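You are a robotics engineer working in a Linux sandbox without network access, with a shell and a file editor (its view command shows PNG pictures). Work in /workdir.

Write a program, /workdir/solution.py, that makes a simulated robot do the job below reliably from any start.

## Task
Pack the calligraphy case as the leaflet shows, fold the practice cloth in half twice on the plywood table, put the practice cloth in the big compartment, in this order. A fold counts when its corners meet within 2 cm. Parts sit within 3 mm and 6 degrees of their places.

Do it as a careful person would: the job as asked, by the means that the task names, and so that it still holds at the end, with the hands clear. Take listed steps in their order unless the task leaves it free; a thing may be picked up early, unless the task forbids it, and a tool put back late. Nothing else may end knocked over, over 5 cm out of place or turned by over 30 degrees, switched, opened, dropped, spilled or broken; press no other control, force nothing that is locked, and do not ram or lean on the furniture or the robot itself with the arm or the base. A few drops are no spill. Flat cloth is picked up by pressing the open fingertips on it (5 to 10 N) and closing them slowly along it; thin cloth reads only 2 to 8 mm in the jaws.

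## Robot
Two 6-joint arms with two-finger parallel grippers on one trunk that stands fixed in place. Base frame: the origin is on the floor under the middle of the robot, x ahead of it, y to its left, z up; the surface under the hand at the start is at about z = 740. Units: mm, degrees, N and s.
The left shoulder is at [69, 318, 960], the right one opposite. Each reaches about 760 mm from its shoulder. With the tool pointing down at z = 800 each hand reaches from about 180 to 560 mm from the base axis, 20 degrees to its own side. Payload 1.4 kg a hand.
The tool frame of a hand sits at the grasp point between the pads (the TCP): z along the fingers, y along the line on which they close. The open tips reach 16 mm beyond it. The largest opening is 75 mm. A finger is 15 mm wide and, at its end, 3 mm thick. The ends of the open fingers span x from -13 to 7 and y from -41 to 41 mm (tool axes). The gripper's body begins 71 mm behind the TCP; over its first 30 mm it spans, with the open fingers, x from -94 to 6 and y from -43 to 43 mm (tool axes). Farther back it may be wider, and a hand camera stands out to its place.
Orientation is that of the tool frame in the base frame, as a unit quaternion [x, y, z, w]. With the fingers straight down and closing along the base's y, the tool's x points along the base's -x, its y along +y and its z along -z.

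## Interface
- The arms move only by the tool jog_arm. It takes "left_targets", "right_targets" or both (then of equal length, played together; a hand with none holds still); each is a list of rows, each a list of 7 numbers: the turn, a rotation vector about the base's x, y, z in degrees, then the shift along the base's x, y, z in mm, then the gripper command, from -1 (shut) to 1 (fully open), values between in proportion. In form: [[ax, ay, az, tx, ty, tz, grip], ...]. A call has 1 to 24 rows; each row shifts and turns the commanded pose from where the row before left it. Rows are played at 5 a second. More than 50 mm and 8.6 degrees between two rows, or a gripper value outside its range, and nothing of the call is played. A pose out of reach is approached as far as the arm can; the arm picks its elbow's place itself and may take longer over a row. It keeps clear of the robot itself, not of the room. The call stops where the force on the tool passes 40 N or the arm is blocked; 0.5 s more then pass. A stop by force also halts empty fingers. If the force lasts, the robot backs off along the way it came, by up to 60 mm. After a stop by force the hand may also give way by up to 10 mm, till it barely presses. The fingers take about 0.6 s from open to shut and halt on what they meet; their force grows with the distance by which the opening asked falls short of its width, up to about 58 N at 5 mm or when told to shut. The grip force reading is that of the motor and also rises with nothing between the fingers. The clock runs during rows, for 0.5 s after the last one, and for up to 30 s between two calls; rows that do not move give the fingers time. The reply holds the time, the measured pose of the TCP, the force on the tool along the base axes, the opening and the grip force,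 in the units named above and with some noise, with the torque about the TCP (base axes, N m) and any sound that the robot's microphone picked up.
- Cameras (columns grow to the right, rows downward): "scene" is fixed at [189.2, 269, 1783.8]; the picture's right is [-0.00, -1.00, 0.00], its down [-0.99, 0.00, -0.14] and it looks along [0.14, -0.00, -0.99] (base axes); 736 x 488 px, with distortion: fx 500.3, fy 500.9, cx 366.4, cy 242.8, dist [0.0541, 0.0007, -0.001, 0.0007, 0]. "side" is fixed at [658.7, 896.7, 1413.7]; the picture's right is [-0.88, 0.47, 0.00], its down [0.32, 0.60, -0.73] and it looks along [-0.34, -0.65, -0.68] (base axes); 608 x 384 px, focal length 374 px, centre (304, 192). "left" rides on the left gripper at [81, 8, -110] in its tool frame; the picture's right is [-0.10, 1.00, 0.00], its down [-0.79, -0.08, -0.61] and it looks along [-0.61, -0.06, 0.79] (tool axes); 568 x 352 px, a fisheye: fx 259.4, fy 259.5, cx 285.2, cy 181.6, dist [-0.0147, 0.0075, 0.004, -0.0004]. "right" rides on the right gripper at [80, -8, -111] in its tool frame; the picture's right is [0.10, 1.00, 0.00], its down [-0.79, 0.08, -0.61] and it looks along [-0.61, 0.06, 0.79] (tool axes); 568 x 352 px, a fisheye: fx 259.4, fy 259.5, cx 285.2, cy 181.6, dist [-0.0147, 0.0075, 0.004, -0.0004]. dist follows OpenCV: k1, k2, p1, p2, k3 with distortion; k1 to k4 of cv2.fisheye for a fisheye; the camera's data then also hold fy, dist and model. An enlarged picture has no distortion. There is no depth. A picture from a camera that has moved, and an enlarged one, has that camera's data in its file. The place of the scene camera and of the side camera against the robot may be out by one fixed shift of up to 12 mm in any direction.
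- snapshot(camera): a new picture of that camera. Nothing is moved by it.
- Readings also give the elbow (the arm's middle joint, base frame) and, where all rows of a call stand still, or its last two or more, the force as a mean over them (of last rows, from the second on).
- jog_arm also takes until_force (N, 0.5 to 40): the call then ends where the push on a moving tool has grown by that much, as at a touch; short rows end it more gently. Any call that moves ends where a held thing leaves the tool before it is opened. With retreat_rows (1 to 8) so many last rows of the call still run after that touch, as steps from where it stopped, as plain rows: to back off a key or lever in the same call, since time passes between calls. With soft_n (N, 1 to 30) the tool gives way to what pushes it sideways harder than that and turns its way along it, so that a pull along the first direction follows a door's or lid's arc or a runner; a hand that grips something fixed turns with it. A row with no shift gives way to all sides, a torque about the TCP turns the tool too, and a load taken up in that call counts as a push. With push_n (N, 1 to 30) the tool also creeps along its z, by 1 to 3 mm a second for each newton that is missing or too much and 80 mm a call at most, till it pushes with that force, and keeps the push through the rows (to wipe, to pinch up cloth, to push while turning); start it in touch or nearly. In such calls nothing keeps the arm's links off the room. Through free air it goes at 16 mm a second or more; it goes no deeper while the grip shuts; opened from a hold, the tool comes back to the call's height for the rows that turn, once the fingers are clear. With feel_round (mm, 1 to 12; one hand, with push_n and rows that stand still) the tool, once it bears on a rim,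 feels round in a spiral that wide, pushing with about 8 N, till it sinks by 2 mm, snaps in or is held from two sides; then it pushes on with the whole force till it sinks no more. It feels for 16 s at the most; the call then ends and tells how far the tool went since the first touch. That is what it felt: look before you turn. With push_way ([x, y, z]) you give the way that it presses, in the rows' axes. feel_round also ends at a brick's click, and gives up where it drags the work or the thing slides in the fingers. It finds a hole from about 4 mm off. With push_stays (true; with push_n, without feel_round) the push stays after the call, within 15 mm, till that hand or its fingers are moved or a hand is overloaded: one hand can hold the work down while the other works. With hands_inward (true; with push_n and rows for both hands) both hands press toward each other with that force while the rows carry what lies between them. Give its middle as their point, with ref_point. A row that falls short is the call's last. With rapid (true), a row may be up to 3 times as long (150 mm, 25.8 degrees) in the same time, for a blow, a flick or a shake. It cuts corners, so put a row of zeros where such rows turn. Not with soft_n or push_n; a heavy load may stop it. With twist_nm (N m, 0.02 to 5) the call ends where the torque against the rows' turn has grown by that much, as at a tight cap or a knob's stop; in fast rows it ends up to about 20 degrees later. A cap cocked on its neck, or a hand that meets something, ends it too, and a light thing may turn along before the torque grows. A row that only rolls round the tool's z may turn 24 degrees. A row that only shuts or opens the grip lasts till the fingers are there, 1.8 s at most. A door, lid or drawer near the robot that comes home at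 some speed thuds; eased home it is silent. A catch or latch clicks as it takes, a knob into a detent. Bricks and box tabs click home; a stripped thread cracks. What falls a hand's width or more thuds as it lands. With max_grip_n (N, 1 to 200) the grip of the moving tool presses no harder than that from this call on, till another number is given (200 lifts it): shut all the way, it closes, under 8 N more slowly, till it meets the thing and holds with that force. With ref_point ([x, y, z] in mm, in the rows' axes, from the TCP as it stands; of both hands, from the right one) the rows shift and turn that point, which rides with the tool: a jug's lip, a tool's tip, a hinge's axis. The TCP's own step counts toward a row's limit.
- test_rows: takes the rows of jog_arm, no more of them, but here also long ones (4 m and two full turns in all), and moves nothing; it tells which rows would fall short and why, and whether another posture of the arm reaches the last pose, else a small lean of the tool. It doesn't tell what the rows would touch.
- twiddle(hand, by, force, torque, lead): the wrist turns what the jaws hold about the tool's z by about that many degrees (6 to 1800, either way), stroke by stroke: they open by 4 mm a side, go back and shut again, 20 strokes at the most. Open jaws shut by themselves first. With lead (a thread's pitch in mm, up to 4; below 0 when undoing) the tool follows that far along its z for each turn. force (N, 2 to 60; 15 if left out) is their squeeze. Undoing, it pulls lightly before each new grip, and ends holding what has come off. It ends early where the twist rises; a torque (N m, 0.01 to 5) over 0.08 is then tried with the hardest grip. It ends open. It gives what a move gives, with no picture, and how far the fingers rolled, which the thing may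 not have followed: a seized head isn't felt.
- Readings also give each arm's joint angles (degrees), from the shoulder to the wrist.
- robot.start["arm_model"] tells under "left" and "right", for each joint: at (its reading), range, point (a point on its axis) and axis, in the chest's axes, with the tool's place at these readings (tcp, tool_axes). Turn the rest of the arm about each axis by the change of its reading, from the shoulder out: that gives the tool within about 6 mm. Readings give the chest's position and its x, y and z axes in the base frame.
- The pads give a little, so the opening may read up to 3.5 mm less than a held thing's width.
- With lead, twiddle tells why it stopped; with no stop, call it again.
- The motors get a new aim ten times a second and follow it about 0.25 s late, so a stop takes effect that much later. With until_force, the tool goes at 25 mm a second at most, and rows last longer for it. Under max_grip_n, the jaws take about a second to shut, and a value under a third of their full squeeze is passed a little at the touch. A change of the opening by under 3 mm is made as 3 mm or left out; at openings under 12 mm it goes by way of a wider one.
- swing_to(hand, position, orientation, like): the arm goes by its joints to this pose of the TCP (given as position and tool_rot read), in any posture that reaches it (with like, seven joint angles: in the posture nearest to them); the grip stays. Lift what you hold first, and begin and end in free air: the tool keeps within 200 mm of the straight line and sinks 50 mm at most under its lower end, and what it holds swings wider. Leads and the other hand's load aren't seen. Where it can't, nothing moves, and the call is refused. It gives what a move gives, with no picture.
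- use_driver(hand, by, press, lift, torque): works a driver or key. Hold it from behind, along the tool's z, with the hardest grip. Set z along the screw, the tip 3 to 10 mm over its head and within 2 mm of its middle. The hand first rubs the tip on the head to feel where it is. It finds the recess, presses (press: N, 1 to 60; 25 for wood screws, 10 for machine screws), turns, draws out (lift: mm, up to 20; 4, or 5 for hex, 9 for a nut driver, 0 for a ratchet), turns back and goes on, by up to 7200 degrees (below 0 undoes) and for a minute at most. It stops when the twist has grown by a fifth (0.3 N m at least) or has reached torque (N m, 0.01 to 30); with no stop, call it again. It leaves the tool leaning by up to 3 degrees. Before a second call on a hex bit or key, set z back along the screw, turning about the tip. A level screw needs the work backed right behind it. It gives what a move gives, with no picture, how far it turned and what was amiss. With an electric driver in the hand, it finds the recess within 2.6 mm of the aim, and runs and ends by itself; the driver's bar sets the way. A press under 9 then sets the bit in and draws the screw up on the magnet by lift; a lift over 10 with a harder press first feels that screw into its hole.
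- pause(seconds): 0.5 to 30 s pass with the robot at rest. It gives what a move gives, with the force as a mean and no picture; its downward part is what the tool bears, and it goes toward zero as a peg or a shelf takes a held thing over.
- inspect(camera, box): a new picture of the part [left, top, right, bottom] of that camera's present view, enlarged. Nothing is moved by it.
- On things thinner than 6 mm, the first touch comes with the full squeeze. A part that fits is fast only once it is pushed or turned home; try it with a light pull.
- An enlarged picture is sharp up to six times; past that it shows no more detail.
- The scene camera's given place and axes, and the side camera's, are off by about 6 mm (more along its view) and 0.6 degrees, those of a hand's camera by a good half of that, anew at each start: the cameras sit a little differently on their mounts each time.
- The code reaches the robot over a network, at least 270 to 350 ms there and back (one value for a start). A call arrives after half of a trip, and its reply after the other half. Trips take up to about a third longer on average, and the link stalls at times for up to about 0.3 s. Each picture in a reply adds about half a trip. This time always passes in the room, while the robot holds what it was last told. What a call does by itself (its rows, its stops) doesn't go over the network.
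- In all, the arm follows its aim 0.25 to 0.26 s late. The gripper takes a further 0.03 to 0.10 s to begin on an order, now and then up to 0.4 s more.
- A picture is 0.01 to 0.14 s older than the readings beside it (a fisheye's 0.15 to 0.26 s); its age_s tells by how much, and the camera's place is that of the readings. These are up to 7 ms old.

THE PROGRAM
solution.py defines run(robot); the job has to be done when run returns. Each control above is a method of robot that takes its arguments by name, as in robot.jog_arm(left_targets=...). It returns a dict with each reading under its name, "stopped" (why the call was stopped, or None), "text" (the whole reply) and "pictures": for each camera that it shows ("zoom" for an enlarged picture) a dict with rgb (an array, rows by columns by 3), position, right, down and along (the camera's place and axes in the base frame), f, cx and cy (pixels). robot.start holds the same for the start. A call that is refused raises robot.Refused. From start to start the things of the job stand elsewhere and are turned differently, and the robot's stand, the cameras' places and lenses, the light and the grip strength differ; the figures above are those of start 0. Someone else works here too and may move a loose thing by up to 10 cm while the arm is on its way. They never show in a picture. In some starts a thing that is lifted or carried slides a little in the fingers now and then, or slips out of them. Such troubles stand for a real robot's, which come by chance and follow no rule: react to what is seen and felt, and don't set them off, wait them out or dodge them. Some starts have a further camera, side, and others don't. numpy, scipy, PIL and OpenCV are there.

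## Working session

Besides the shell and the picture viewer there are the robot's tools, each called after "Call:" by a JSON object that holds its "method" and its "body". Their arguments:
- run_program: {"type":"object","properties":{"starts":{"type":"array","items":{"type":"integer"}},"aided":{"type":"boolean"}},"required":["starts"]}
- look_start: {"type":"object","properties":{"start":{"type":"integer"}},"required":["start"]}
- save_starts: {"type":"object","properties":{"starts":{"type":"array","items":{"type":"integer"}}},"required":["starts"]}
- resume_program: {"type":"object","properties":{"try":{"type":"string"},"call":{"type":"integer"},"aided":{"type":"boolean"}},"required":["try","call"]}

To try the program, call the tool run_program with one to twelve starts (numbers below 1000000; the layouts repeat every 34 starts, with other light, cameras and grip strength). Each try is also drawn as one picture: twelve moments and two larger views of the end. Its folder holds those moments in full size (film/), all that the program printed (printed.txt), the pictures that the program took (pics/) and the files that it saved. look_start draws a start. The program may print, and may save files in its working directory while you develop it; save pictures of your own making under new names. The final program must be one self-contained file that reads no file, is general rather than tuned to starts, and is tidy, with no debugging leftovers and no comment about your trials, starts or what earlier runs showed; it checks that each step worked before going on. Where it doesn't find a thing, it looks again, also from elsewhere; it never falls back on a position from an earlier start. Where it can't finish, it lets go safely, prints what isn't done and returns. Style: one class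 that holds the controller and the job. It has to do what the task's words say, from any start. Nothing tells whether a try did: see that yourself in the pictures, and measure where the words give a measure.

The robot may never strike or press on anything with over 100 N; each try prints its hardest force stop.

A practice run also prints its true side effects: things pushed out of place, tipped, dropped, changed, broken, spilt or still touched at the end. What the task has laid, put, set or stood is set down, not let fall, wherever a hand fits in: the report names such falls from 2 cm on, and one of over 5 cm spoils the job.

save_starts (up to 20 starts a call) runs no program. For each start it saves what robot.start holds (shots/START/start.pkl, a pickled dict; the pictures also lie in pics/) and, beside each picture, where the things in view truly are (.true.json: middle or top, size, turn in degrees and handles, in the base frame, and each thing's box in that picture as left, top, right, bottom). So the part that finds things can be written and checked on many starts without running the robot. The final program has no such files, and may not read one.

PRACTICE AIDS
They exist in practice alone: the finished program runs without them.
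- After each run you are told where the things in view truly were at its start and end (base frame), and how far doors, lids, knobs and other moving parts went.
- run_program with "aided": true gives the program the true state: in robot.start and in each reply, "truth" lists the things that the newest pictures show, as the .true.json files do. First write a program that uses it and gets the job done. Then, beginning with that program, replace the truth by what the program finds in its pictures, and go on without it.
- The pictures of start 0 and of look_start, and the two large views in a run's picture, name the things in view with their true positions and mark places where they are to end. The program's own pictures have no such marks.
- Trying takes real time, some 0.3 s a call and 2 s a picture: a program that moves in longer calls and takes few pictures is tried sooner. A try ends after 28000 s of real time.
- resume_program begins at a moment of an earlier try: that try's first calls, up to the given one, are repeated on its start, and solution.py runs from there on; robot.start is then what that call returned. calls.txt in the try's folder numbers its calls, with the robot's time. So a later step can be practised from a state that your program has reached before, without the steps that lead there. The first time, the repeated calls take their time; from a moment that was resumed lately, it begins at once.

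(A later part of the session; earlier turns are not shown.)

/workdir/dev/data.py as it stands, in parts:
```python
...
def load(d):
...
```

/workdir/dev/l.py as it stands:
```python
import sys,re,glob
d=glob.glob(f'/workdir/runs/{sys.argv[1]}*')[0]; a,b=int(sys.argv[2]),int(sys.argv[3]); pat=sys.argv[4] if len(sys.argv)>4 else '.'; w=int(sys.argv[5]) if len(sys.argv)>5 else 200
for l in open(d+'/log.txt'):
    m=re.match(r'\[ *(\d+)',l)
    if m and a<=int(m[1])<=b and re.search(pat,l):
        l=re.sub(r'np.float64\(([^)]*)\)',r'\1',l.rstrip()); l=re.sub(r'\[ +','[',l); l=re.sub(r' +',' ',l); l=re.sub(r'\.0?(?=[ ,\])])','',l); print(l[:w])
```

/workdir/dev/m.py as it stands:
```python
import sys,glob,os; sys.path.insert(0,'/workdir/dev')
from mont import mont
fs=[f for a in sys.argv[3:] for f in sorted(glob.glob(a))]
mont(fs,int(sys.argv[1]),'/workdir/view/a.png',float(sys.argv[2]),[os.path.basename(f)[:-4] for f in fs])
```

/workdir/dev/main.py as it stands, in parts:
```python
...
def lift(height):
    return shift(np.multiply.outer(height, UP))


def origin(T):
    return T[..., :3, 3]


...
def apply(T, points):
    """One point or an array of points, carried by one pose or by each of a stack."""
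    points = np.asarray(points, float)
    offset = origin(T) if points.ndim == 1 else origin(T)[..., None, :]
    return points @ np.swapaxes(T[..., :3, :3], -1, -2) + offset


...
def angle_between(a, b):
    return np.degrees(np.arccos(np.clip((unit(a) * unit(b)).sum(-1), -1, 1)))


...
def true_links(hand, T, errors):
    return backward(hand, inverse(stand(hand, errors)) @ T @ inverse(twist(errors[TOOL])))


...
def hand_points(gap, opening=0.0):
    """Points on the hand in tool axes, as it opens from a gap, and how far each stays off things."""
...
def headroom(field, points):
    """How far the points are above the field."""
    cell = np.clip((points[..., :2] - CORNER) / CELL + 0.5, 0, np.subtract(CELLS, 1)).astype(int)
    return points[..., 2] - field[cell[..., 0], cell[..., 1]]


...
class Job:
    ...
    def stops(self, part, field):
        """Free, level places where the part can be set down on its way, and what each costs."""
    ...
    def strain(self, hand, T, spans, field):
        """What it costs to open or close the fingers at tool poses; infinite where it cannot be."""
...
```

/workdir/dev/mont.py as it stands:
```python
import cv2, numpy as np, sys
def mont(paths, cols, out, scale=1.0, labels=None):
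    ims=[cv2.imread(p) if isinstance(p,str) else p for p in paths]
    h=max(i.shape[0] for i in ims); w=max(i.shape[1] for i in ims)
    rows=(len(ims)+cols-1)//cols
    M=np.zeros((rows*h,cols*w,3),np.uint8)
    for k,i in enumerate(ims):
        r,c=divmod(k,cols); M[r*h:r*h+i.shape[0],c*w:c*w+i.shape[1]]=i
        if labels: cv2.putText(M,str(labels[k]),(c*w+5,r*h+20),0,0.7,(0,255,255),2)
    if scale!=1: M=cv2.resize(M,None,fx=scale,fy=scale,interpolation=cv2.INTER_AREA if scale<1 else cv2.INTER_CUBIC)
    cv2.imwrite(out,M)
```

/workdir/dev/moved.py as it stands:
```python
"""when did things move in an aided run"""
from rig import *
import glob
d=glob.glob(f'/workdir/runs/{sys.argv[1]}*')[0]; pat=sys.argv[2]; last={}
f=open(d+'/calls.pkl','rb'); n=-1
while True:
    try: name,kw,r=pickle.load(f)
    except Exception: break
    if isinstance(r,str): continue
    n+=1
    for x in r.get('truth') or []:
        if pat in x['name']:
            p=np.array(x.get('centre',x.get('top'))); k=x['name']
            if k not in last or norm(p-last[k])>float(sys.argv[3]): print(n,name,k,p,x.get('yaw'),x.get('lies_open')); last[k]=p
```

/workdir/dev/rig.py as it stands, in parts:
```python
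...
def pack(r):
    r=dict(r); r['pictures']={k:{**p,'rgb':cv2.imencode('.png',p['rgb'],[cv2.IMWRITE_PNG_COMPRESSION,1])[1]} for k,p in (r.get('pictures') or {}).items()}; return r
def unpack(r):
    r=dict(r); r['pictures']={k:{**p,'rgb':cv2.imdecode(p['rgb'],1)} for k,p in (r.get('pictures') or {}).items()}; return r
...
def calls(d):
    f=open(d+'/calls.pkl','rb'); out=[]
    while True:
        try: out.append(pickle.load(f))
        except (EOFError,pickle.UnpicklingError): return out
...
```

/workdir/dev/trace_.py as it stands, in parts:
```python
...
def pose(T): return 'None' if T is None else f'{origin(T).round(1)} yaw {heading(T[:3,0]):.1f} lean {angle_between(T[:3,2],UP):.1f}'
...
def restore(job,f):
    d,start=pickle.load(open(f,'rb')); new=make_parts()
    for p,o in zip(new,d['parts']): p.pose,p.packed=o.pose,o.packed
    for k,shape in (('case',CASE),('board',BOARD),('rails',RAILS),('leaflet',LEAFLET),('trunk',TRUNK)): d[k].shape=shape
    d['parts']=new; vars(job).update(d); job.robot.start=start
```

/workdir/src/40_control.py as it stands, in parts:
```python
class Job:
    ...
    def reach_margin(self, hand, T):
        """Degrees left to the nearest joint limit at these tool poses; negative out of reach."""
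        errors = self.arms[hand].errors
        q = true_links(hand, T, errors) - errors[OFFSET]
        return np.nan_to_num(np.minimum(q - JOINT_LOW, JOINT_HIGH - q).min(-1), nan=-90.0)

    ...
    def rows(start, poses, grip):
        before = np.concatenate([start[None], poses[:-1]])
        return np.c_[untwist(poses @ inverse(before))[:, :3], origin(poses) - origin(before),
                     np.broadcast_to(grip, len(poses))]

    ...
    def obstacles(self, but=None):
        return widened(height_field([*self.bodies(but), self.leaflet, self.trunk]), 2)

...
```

```bash
cd /workdir; F='s/cpu [0-9.]*//; s/change \[[^]]*\]//'; python dev/l.py 018_start31 0 62 'recognise (seal|paste)|SURVEY' 330; python dev/l.py 018_start31 52 63 'move|dest' 140;  python dev/l.py 018_start31 240 290 'recognise paste|PLAN|PICK' 200 | head -12; echo; python dev/l.py 018_start0 204 330 'PICK|INSERT|PACKED|PLAN|STOP|dest' 120 | head -12; python dev/l.py 018_start0 204 226 'move|aim|hold' 220 | sed -e "$F"
```

```text
[13 4] recognise paste pot merit 0.40 [(0.35, 0.57)] [642.1 607.3 759.1] yaw -1.5 lean 13.8 moved None true [([633, 602, 759], -9, 25)]
[17 4] recognise seal merit 0.54 [(0.24, 0.41), (0.16, 0.57), (0.25, 0.69), (0.47, 0.59)] [504.9 413.6 759 ] yaw -13.1 lean 90 moved None true [([495, 407, 777], 136, 0)]
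[19 4] SURVEY [('beige brush', [470, 584, 764]), ('brown brush', [470, 543, 764]), ('paperweight', [354, 674, 749]), ('paperweight', [462, 648, 758]), ('paste pot', None), ('ink stone', [298, 493, 757]), ('pot cover', [607, 522, 764]), ('stone cover', [626, 433, 757]), ('seal', None), ('ink bottle', [561, 699, 756])]
[52 64] recognise beige brush merit 1.01 [(0.96, 0.37), (0.95, 0.37)] [469.1 583.2 764 ] yaw -0 lean 0 moved [-1 -0.4 -0 ] true [([463, 578,
[53 67] move left to [459 583.2 789.7] err [1 -0.4 3.5] [0.3 -0.3 -0.2] lead [0.5 1.5 0.3 -0.6 -0.8 -0.7] gap 36.0
[54 68] move left to [459 583.2 776.1] err [0.8 -0.1 2.5] [0.2 -0.3 -0 ] lead [0.5 1.7 0.1 -0.4 -0.7 -0 ] gap 36.0
[55 70] move left to [459 583.2 776.1] err [0.9 0.5 2.1] [0.4 -0.4 -0 ] lead [0.5 1.7 -1.5 1.3 -0.2 -0 ] gap 36.0
[59 75] move left to [457.7 583.3 813.3] err [-1.1 -1.3 -5.4] [-0.2 0.4 0 ] lead [0.1 -1.7 -1.6 1.3 -0 -0.1] gap 10.8
[60 75] dest [0 135 10] yaw 0 lean 0 False
[62 83] move left to [442.8 -0.4 789.2] err [-0.7 0.9 0.2] [0.2 -0.1 -0.1] lead [-0.3 1.4 -0.2 -0.5 0.6 0.8] gap 10.8
[257 404] recognise paste pot merit 0.46 [(0.4, 0.57)] [641.5 607.5 759 ] yaw 0.6 lean 13.8 moved None true [([633, 602, 759], -9, 25)]
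[272 430] recognise paste pot merit 0.44 [(0.44, 0.38)] [383.2 -126.1 772.8] yaw -1.4 lean 26 moved None true [([633, 602, 759], -9, 25)]
[272 430] recognise paste pot merit 0.40 [(0.42, 0.31)] [541.3 -124.9 772.2] yaw -1.5 lean 26.3 moved None true [([633, 602, 759], -9, 25)]
[272 430] recognise paste pot merit 0.59 [(0.62, 0.31)] [408.3 -271.4 763 ] yaw 0.2 lean 0 moved None true [([633, 602, 759], -9, 25)]

[204 349] dest [-56 -73 24.5] yaw 180 lean 0 True
[278 450] INSERT paperweight False
[280 453] dest [0 95 13] yaw 120 lean 0 False
[291 473] PLAN paperweight right grasp [-0 0 16] cost 2 tool [400 -41 769] tilt 0 q [44 47 -1 -45 1 76]
[301 491] PICK paperweight True gap 15.6
[303 495] dest [-65 95 13] yaw -60 lean 0 False
[314 516] PLAN paperweight right grasp [-0 0 16] cost 2 tool [333 -49 769] tilt 0 q [37 34 22 -55 1 -96]
[321 528] PICK paperweight True gap 15.6
[323 531] dest [56 -73 24.5] yaw -0 lean 0 True
[205 355] move right to [342.5 -214.4 812.2] err [-0.1 0.5 -0.8] [0.3 0 0 ] lead [-0.3 -1.7 0 0.2 0.6 -0.7] gap 15.6
[206 355] hold right True [82] [0.7]  beside 0.92 above 30.3 off [-0.31 -0.35 -0.07 0.11 -0.8 29.94]  true [([342, -211, 793], 89, 2), ([475, 624, 758], -91, 0)] est [341.5
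[207 358] move right to [346.3 -213.2 793.8] err [-0.2 -0.7 -1.5] [0.2 0.3 0.1] lead [0.7 0.4 0.3 -0 -0.9 -0.9] gap 15.6
[208 358] hold right True [81] [0.7]  beside 4.58 above 12.8 off [-0.59 1.14 0.16 -4.3 -0.73 11.8 ]  true [([346, -211, 775], 89, 4), ([475, 624, 758], -91, 0)] est [345.
[208 358] aim mm [6.65 0.7 0.33 -0.16]
[209 360] move right to [345.6 -214.1 792.5] err [0.8 0 0.4] [0.1 -0.2 -0.1] lead [0.2 -0.4 -0.5 1.2 -0 -0 ] gap 15.6
[210 360] hold right True [79] [0.7]  beside 4.68 above 13 off [-0.72 1.1 0.17 -4.39 -0.73 12.02]  true [([346, -211, 775], 89, 4), ([475, 624, 758], -91, 0)] est [346 -214.4 
[210 360] aim mm [6.91 0.65 0.32 -0.17]
[211 363] move right to [345.7 -214.1 792.8] err [0.2 -0.1 -0.1] [0 -0 -0.2] lead [0.2 -0.5 -0.5 1.2 0 0.1] gap 15.6
[212 363] hold right True [79] [0.71]  beside 4.45 above 12.8 off [-0.77 1.01 0.21 -4.17 -0.61 11.91]  true [([346, -211, 775], 89, 4), ([475, 624, 758], -91, 0)] est [345.
[212 363] aim mm [6.75 0.49 0.32 -0.22]
[213 366] move right to [345.7 -214.2 792.6] err [-0.3 0 -0.1] [0 0.1 -0.1] lead [0.1 -0.5 -0.5 1.2 0 0.1] gap 15.6
[214 366] hold right True [79] [0.71]  beside 5.77 above 21.2 off [-0.66 -11.86 1.34 2.6 -0.2 11.66]  true [([346, -211, 775], 89, 4), ([475, 624, 758], -91, 0)] est [339 -2
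[214 366] aim mm [5.1 -7.04 -2.57 -1.6 ]
[215 368] move right to [352.3 -213.6 791.6] err [-0.9 -0.6 0.5] [-0.2 0 0.2] lead [0 -0.3 -0.6 -0.2 -0.5 -0.9] gap 15.6
[216 368] hold right True [85] [0.94]  beside 2.38 above 19.4 off [-0.35 -10.68 0.41 -3.21 -0.11 10.86]  true [([352, -212, 775], 88, 5), ([475, 624, 758], -91, 0)] est [
[216 368] aim mm [5.33 -1.52 -0.08 -0.5 ]
[217 370] move right to [352.5 -213.8 791.6] err [-1.4 -0.1 0.5] [-0 0.2 0 ] lead [0.1 -0.4 -0.5 -0.4 0 -0 ] gap 15.6
[218 370] hold right True [85] [0.93]  beside 2.26 above 19.6 off [-0.42 -10.81 0.43 -3.09 -0.14 10.97]  true [([352, -212, 775], 88, 5), ([475, 624, 758], -91, 0)] est [344.
[218 370] aim mm [5.44 -1.7 -0.18 -0.54]
[219 373] move right to [352.6 -213.7 791.6] err [-1.6 -0.2 0.4] [-0.1 0.3 0 ] lead [0 -0.4 -0.5 -0.6 0.1 0 ] gap 15.6
[220 373] hold right True [85] [0.94]  beside 2.09 above 20 off [-0.46 -11.16 0.45 -2.92 -0.1 11.05]  true [([352, -212, 775], 88, 5), ([475, 624, 758], -91, 0)] est [344.5 
[220 373] aim mm [5.5 -1.96 -0.23 -0.57]
[221 375] move right to [352.9 -213.7 791.6] err [-1.8 -0.2 0.4] [-0.1 0.3 -0 ] lead [0 -0.4 -0.5 -0.7 0.1 0 ] gap 15.6
[222 375] hold right True [85] [0.94]  beside 2.08 above 20.1 off [-0.49 -11.2 0.46 -2.91 -0.16 11.11]  true [([352, -212, 775], 88, 5), ([475, 624, 758], -91, 0)] est [3
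[222 375] aim mm [5.56 -1.99 -0.3 -0.58]
[223 377] move right to [353 -213.6 791.5] err [-1.7 -0.3 0.5] [-0.2 0.3 -0.1] lead [0.1 -0.4 -0.5 -0.9 0.1 0.1] gap 15.6
[224 377] hold right True [86] [0.94]  beside 2.14 above 20.4 off [-0.56 -11.38 0.48 -2.96 -0.16 11.25]  true [([352, -212, 775], 88, 5), ([475, 624, 758], -91, 0)] est [
[224 377] aim mm [5.73 -2.05 -0.33 -0.61]
[225 382] move right to [349.2 -212.8 794.7] err [1.5 -0.2 4.2] [0 -0.1 -0.1] lead [0.7 1.2 0.7 -2.2 -0.8 -0.8] gap 15.6
[226 382] hold right True [84] [0.86]  beside 6.73 above 19.6 off [-0.56 1.42 0.09 -6.39 -1.03 18.37]  true [([356, -211, 783], 88, 17), ([475, 624, 758], -91, 0)] est [34
[226 382] aim mm [14.56 -1.56 0.91 -0.18]
```

```bash
cd /workdir; python dev/m.py 3 0.42 runs/018_start0/ov/0202_hold.jpg runs/018_start0/ov/020[68]_hold.jpg runs/018_start0/ov/021[46]_hold.jpg runs/018_start0/ov/0226_hold.jpg; cat > dev/zm.py <<'E'
"""montage of the pictures of given calls: zm.py RUN cols scale n n n"""
from rig import *
import glob
d=glob.glob(f'/workdir/runs/{sys.argv[1]}*')[0]; cols=int(sys.argv[2]); sc=float(sys.argv[3]); want=[int(a) for a in sys.argv[4:]]
f=open(d+'/calls.pkl','rb'); n=-1; ims={}
while n<max(want):
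    name,kw,r=pickle.load(f)
    if isinstance(r,str): continue
    n+=1
    if n in want:
        im=cv2.resize(list(unpack(r)['pictures'].values())[0]['rgb'][:,:,::-1],None,fx=sc,fy=sc,interpolation=cv2.INTER_AREA if sc<1 else cv2.INTER_CUBIC).copy(); cv2.putText(im,str(n),(4,18),0,0.6,(0,255,255),2); ims[n]=im
ims=[ims[n] for n in want]; h=max(i.shape[0] for i in ims); w=max(i.shape[1] for i in ims)
out=np.zeros((h*-(-len(ims)//cols),w*cols,3),np.uint8)
for k,i in enumerate(ims): out[k//cols*h:k//cols*h+i.shape[0],k%cols*w:k%cols*w+i.shape[1]]=i
cv2.imwrite('/workdir/view/b.png',out)
E
python dev/zm.py 018_start31 2 0.8 13 17
```

```text
(no output)
```

View /workdir/view/a.png

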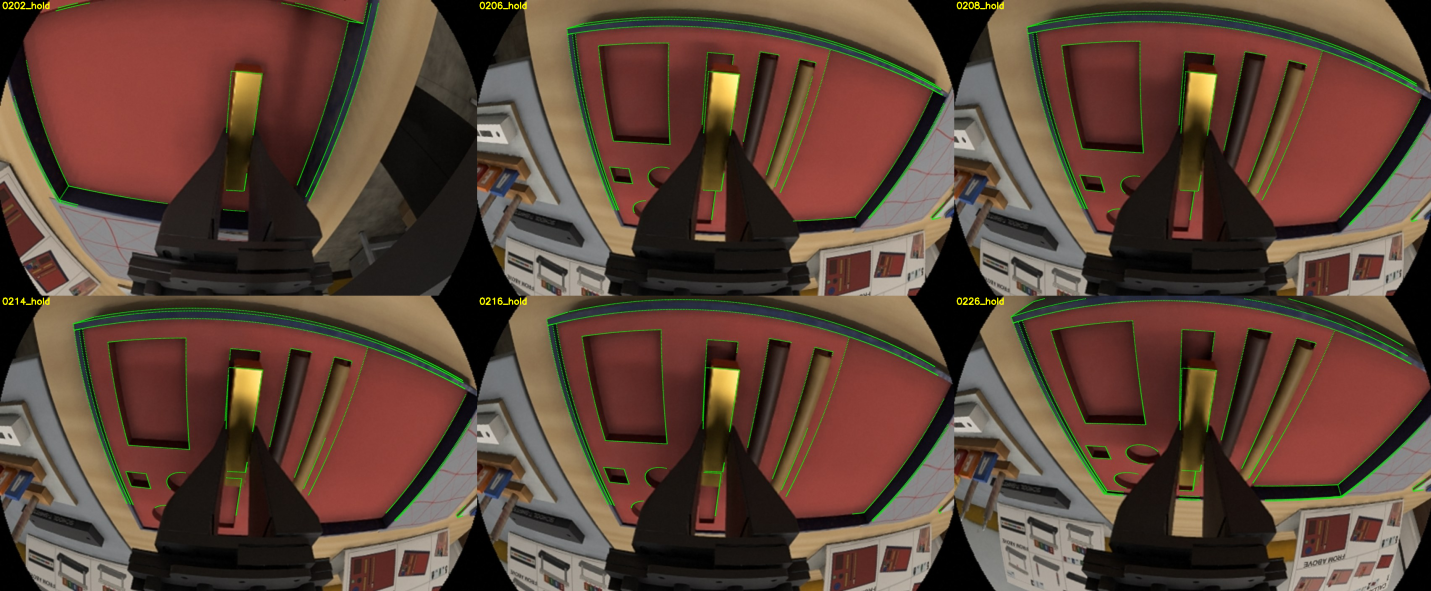

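View /workdir/view/b.png

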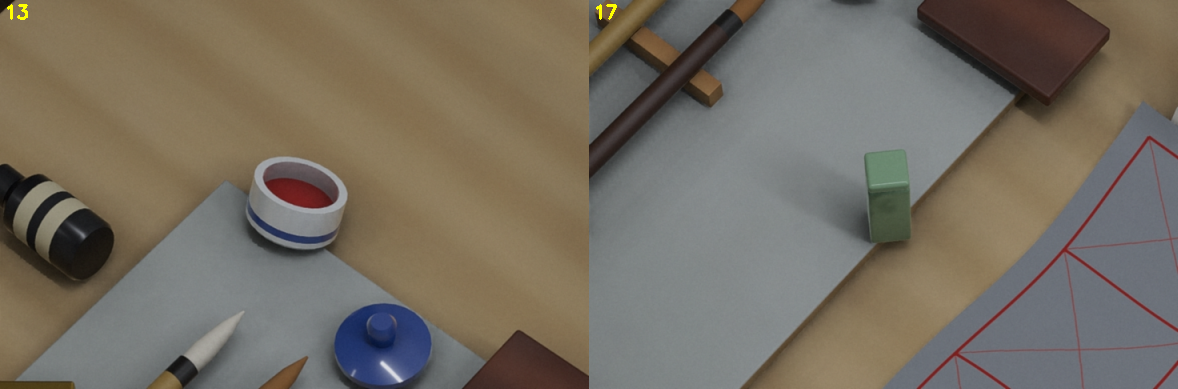

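```bash
cd /workdir; F='s/cpu [0-9.]*//; s/change \[[^]]*\]//'; python dev/l.py 018_start3 240 443 'PICK|INSERT|PLAN|STOP|dest' 150 | sed -e "$F" | cut -c1-150| head -20; python dev/l.py 018_start3 330 443 'hold' 220 | sed -e "$F" | awk 'NR%6==1' | cut -c1-170 | head -10; cat > dev/why.py <<'E'
"""why are the grasps of a part infeasible: why.py RUN partindex"""
from trace_ import *
import glob
class R:
    class Refused(Exception): pass
    def test_rows(s,**k): return {'text':''}
def load(run,tag):
    d=glob.glob(f'/workdir/runs/{run}*')[0]; r=R(); r.start=unpack(pickle.load(open(d+'/calls.pkl','rb'))[2]); j=Job(r); restore(j,glob.glob(f'{d}/ck_*_{tag}.pkl')[0]); return j
def why(j,part,hand='left',n=10):
    field=j.obstacles(part); T=part.pose@np.array([g.pose for g in part.grasps]); tilt=angle_between(T[:,:3,2],-UP)
    m=np.minimum(j.reach_margin(hand,T),j.reach_margin(hand,lift(14)@T)); rows=[]
    for g,P,t,mm in zip(part.grasps,T,tilt,m):
        if t<70:
            pts,keep=hand_points(g.span,10); h=headroom(field,apply(P,pts))-keep; rows.append((min(mm-2,h.min()),round(t),round(mm,1),round(h.min(),1),pts[h.argmin()].round(),origin(g.pose).round(),g.cost,true_links(hand,P,j.arms[hand].errors).round()))
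    for r in sorted(rows,key=lambda r:-r[0])[:n]: print(*r[1:])
if __name__=='__main__':
    j=load(sys.argv[1],'p'+sys.argv[2]); part=j.parts[int(sys.argv[2])]; print(pose(part.pose),part.pose[:3,2]); why(j,part)
E
python dev/why.py 018_start33 8
```

```text
[248 391] INSERT paperweight True
[640.5 534.4 750. ] yaw 80.0 lean 90.0 [ 0.99 -0.16 -0.  ]
37 21.3 3.2 [ 5. 18. 16.] [ 10.  -0. -19.] 14 [ 26.  72. -43. -61. -20. -29.]
37 12.8 3.2 [ 5. 18. 16.] [10. -0. -7.] 12 [ 25.  76. -51. -57. -20. -28.]
45 37.1 3.1 [ 5. 18. 16.] [  8.  -0. -20.] 14 [ 27.  66. -27. -77. -24. -27.]
45 31.8 3.1 [ 5. 18. 16.] [ 8. -0. -8.] 12 [ 27.  69. -33. -75. -24. -27.]
45 25.7 3.1 [ 5. 18. 16.] [ 8. -0.  4.] 10 [ 26.  72. -39. -72. -23. -26.]
37 -1.5 3.2 [ 5. 18. 16.] [10. -0.  5.] 10 [ 25.  83. -64. -50. -19. -28.]
52 48.0 -14.1 [ 93.  20. -96.] [  7.  -0. -22.] 14 [ 29.  64. -17. -92. -28. -25.]
52 43.7 -14.1 [ 93.  20. -96.] [  7.  -0. -10.] 12 [ 28.  66. -21. -90. -28. -24.]
52 39.0 -14.1 [ 93.  20. -96.] [ 7. -0.  2.] 10 [ 27.  68. -25. -88. -27. -24.]
60 50.6 -32.6 [ 93.  20. -96.] [  6.  -0. -22.] 14 [  30.   63.   -9. -107.  -32.  -22.]
```

```bash
cd /workdir; sed -i "s#glob.glob(f'/workdir/runs/{sys.argv\[1\]}\*')\[0\]#sorted(glob.glob(f'/workdir/runs/{sys.argv[1]}*'))[0]#" dev/l.py dev/moved.py dev/zm.py; sed -i "s#glob.glob(f'/workdir/runs/{run}\*')\[0\]#sorted(glob.glob(f'/workdir/runs/{run}*'))[0]#" dev/why.py; F='s/cpu [0-9.]*//; s/change \[[^]]*\]//'; python dev/l.py 018_start3 240 443 'PICK|INSERT|PLAN|STOP|dest' 150 | sed -e "$F" | cut -c1-150| head -20; python dev/l.py 018_start3 330 443 'hold' 220 | sed -e "$F" | awk 'NR%6==1' | cut -c1-170 | head -8; python dev/l.py 018_start33 430 440 . 100 | tail -3; cat > dev/t34.py <<'E'
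from why import *
j=load('018_start33','p8'); part=j.parts[8]; field=j.obstacles(part); stops,tolls=j.stops(part,field); print(len(stops),np.unique(tolls,return_counts=True))
seats=j.seats(part); holds=np.array([g.pose for g in part.grasps]); spans=np.array([g.span for g in part.grasps])
print('seats',np.isfinite(j.strain('right',seats[:,None]@holds,spans,field)).sum())
for h in SIDE:
    S=np.isfinite(j.strain(h,stops[:,None]@holds,spans,field)); src=np.isfinite(j.strain(h,part.pose@holds,spans,field)); print(h,src.sum(),[(t,S[tolls==t][:,src].sum()) for t in np.unique(tolls)])
E
python dev/t34.py
```

```text
[249 389] PLAN paperweight right grasp [0 -0 16] cost 2 tool [337 -90 769] tilt 0 q [39 39 13 -52 0 20]
[257 409] PICK paperweight True gap 15.6
[259 412] dest [-56 -73 24.5] yaw 180 lean 0 True
[271 431] INSERT paperweight True
[275 436] PLAN paste pot left grasp [-0 0 11] cost 0 tool [512 386 771] tilt 0 q [9 65 -36 -29 0 -11]
[283 451] PICK paste pot True gap 44.3
[285 454] dest [-65 60 15] yaw -150 lean 0 False
[296 471] PLAN paste pot right grasp [-0 -0 17.5] cost 2 tool [338 -126 773] tilt 0 q [23 30 29 -58 0 -83]
[306 493] PICK paste pot True gap 44.1
[308 496] dest [86 -138 23] yaw -30 lean 0 True
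[317 511] INSERT paste pot True
[321 517] PLAN ink stone left grasp [-0 0 11] cost 0 ASKEW [-8 0 0 0 -1 5] tool [237 380 763] tilt 6 q [35 11 64 -79 -2 50]
[326 528] STOP jog_arm time_s: 528.4 | left_position: [234.6, 373.2, 796.1] | left_tool_rot: [-0.656, 0.752, -0.026, 0.05] | left_contact_force: [0.5,
[326 528] move left STOPPED to [234.5 380.1 785.9] err [1.3 -1.5 12.6] [0.3 0.1 -0 ] lead [0 0 0 -0 0 0] gap 72.5
[327 529] STOP jog_arm time_s: 529.4 | left_position: [233.3, 372.8, 794.8] | left_tool_rot: [-0.657, 0.752, -0.025, 0.046] | left_contact_force: [0.8
[327 529] move left STOPPED to [237 379.9 764 ] err [-2.4 -1.6 33.2] [0 0.5 0.1] lead [0 0 0 -0 0 -0] gap 72.5
[328 530] STOP jog_arm time_s: 530.5 | left_position: [233.4, 372.9, 794.7] | left_tool_rot: [-0.657, 0.752, -0.025, 0.046] | left_contact_force: [0.2
[328 530] move left STOPPED to [237 379.9 764 ] err [-2.3 -1.5 33.1] [0 0.5 0.1] lead [0 0 0 -0 0 0] gap 72.5
[332 534] PICK ink stone False gap 72.5
[335 534] PLAN ink stone left grasp [2.1 0 11.6] cost 0 ASKEW [-9 2 9 -1 0 4] tool [236 383 764] tilt 9 q [38 17 56 -72 -8 36]
[416 606] hold right True [385] [0.32]  beside 771.65 above -5.2 off [3.67 1.23 -94.24 97.24 -698.03 -8.16]  true [([239, 375, 758], -5, 14)] est [236.6 375.8 754.8] yaw 
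[439 742] recognise stone cover merit 1.07 [(0.5, 0.71), (0.81, 0.76)] [347.3 -323.5 773.8] yaw -179
[439 742] PACKED stone cover beside 0.58 above 0.71
[439 742] Traceback (most recent call last):
312 (array([ 0.,  5., 10.]), array([108, 156,  48]))
seats 568
left 5 [(np.float64(0.0), np.int64(0)), (np.float64(5.0), np.int64(0)), (np.float64(10.0), np.int64(0))]
right 0 [(np.float64(0.0), np.int64(0)), (np.float64(5.0), np.int64(0)), (np.float64(10.0), np.int64(0))]
```

```bash
cd /workdir; ls; ls src dev runs; wc -l src/*
```

```text
dev
pics
runs
shots
solution.py
src
start0
view
dev:
V.pkl
V2.pkl
__pycache__
ba.py
build.py
cam.py
colours.pkl
data.py
ed.py
exp.py
fitcase.py
fr.py
kin.py
l.py
lab.py
m.py
main.py
mont.py
moved.py
o.txt
o1.txt
o2.txt
rig.py
rp.py
sol_pack.py
t1.py
t10.py
t11.py
t12.py
t13.py
t14.py
t15.py
t16.py
t17.py
t18.py
t19.py
t2.py
t20.py
t21.py
t22.py
t23.py
t24.py
t25.py
t26.py
t27.py
t28.py
t29.py
t3.py
t30.py
t31.py
t32.py
t33.py
t34.py
t4.py
t5.py
t6.py
t7.py
t8.py
t9.py
trace_.py
truth.py
vis.py
why.py
world.py
zm.py

runs:
003_start1
004_start15
004_start31
005_start15
005_start31
006_start0
006_start27
007_start18
008_start0
008_start18
009_start0
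010_start13
010_start16
010_start9
011_start0
011_start102
011_start34
011_start68
012_start3
013_start1
014_start1
014_start35
015_start0
015_start13
015_start2
015_start33
015_start35
016_start0
016_start13
016_start3
016_start31
016_start33
016_start35
017_start3
018_start0
018_start13
018_start3
018_start31
018_start33
018_start8

src:
10_geometry.py
20_vision.py
30_things.py
35_ground.py
37_search.py
40_control.py
50_find.py
60_parts.py
  189 src/10_geometry.py
  296 src/20_vision.py
  192 src/30_things.py
   60 src/35_ground.py
  268 src/37_search.py
  373 src/40_control.py
   75 src/50_find.py
  343 src/60_parts.py
 1796 total
```

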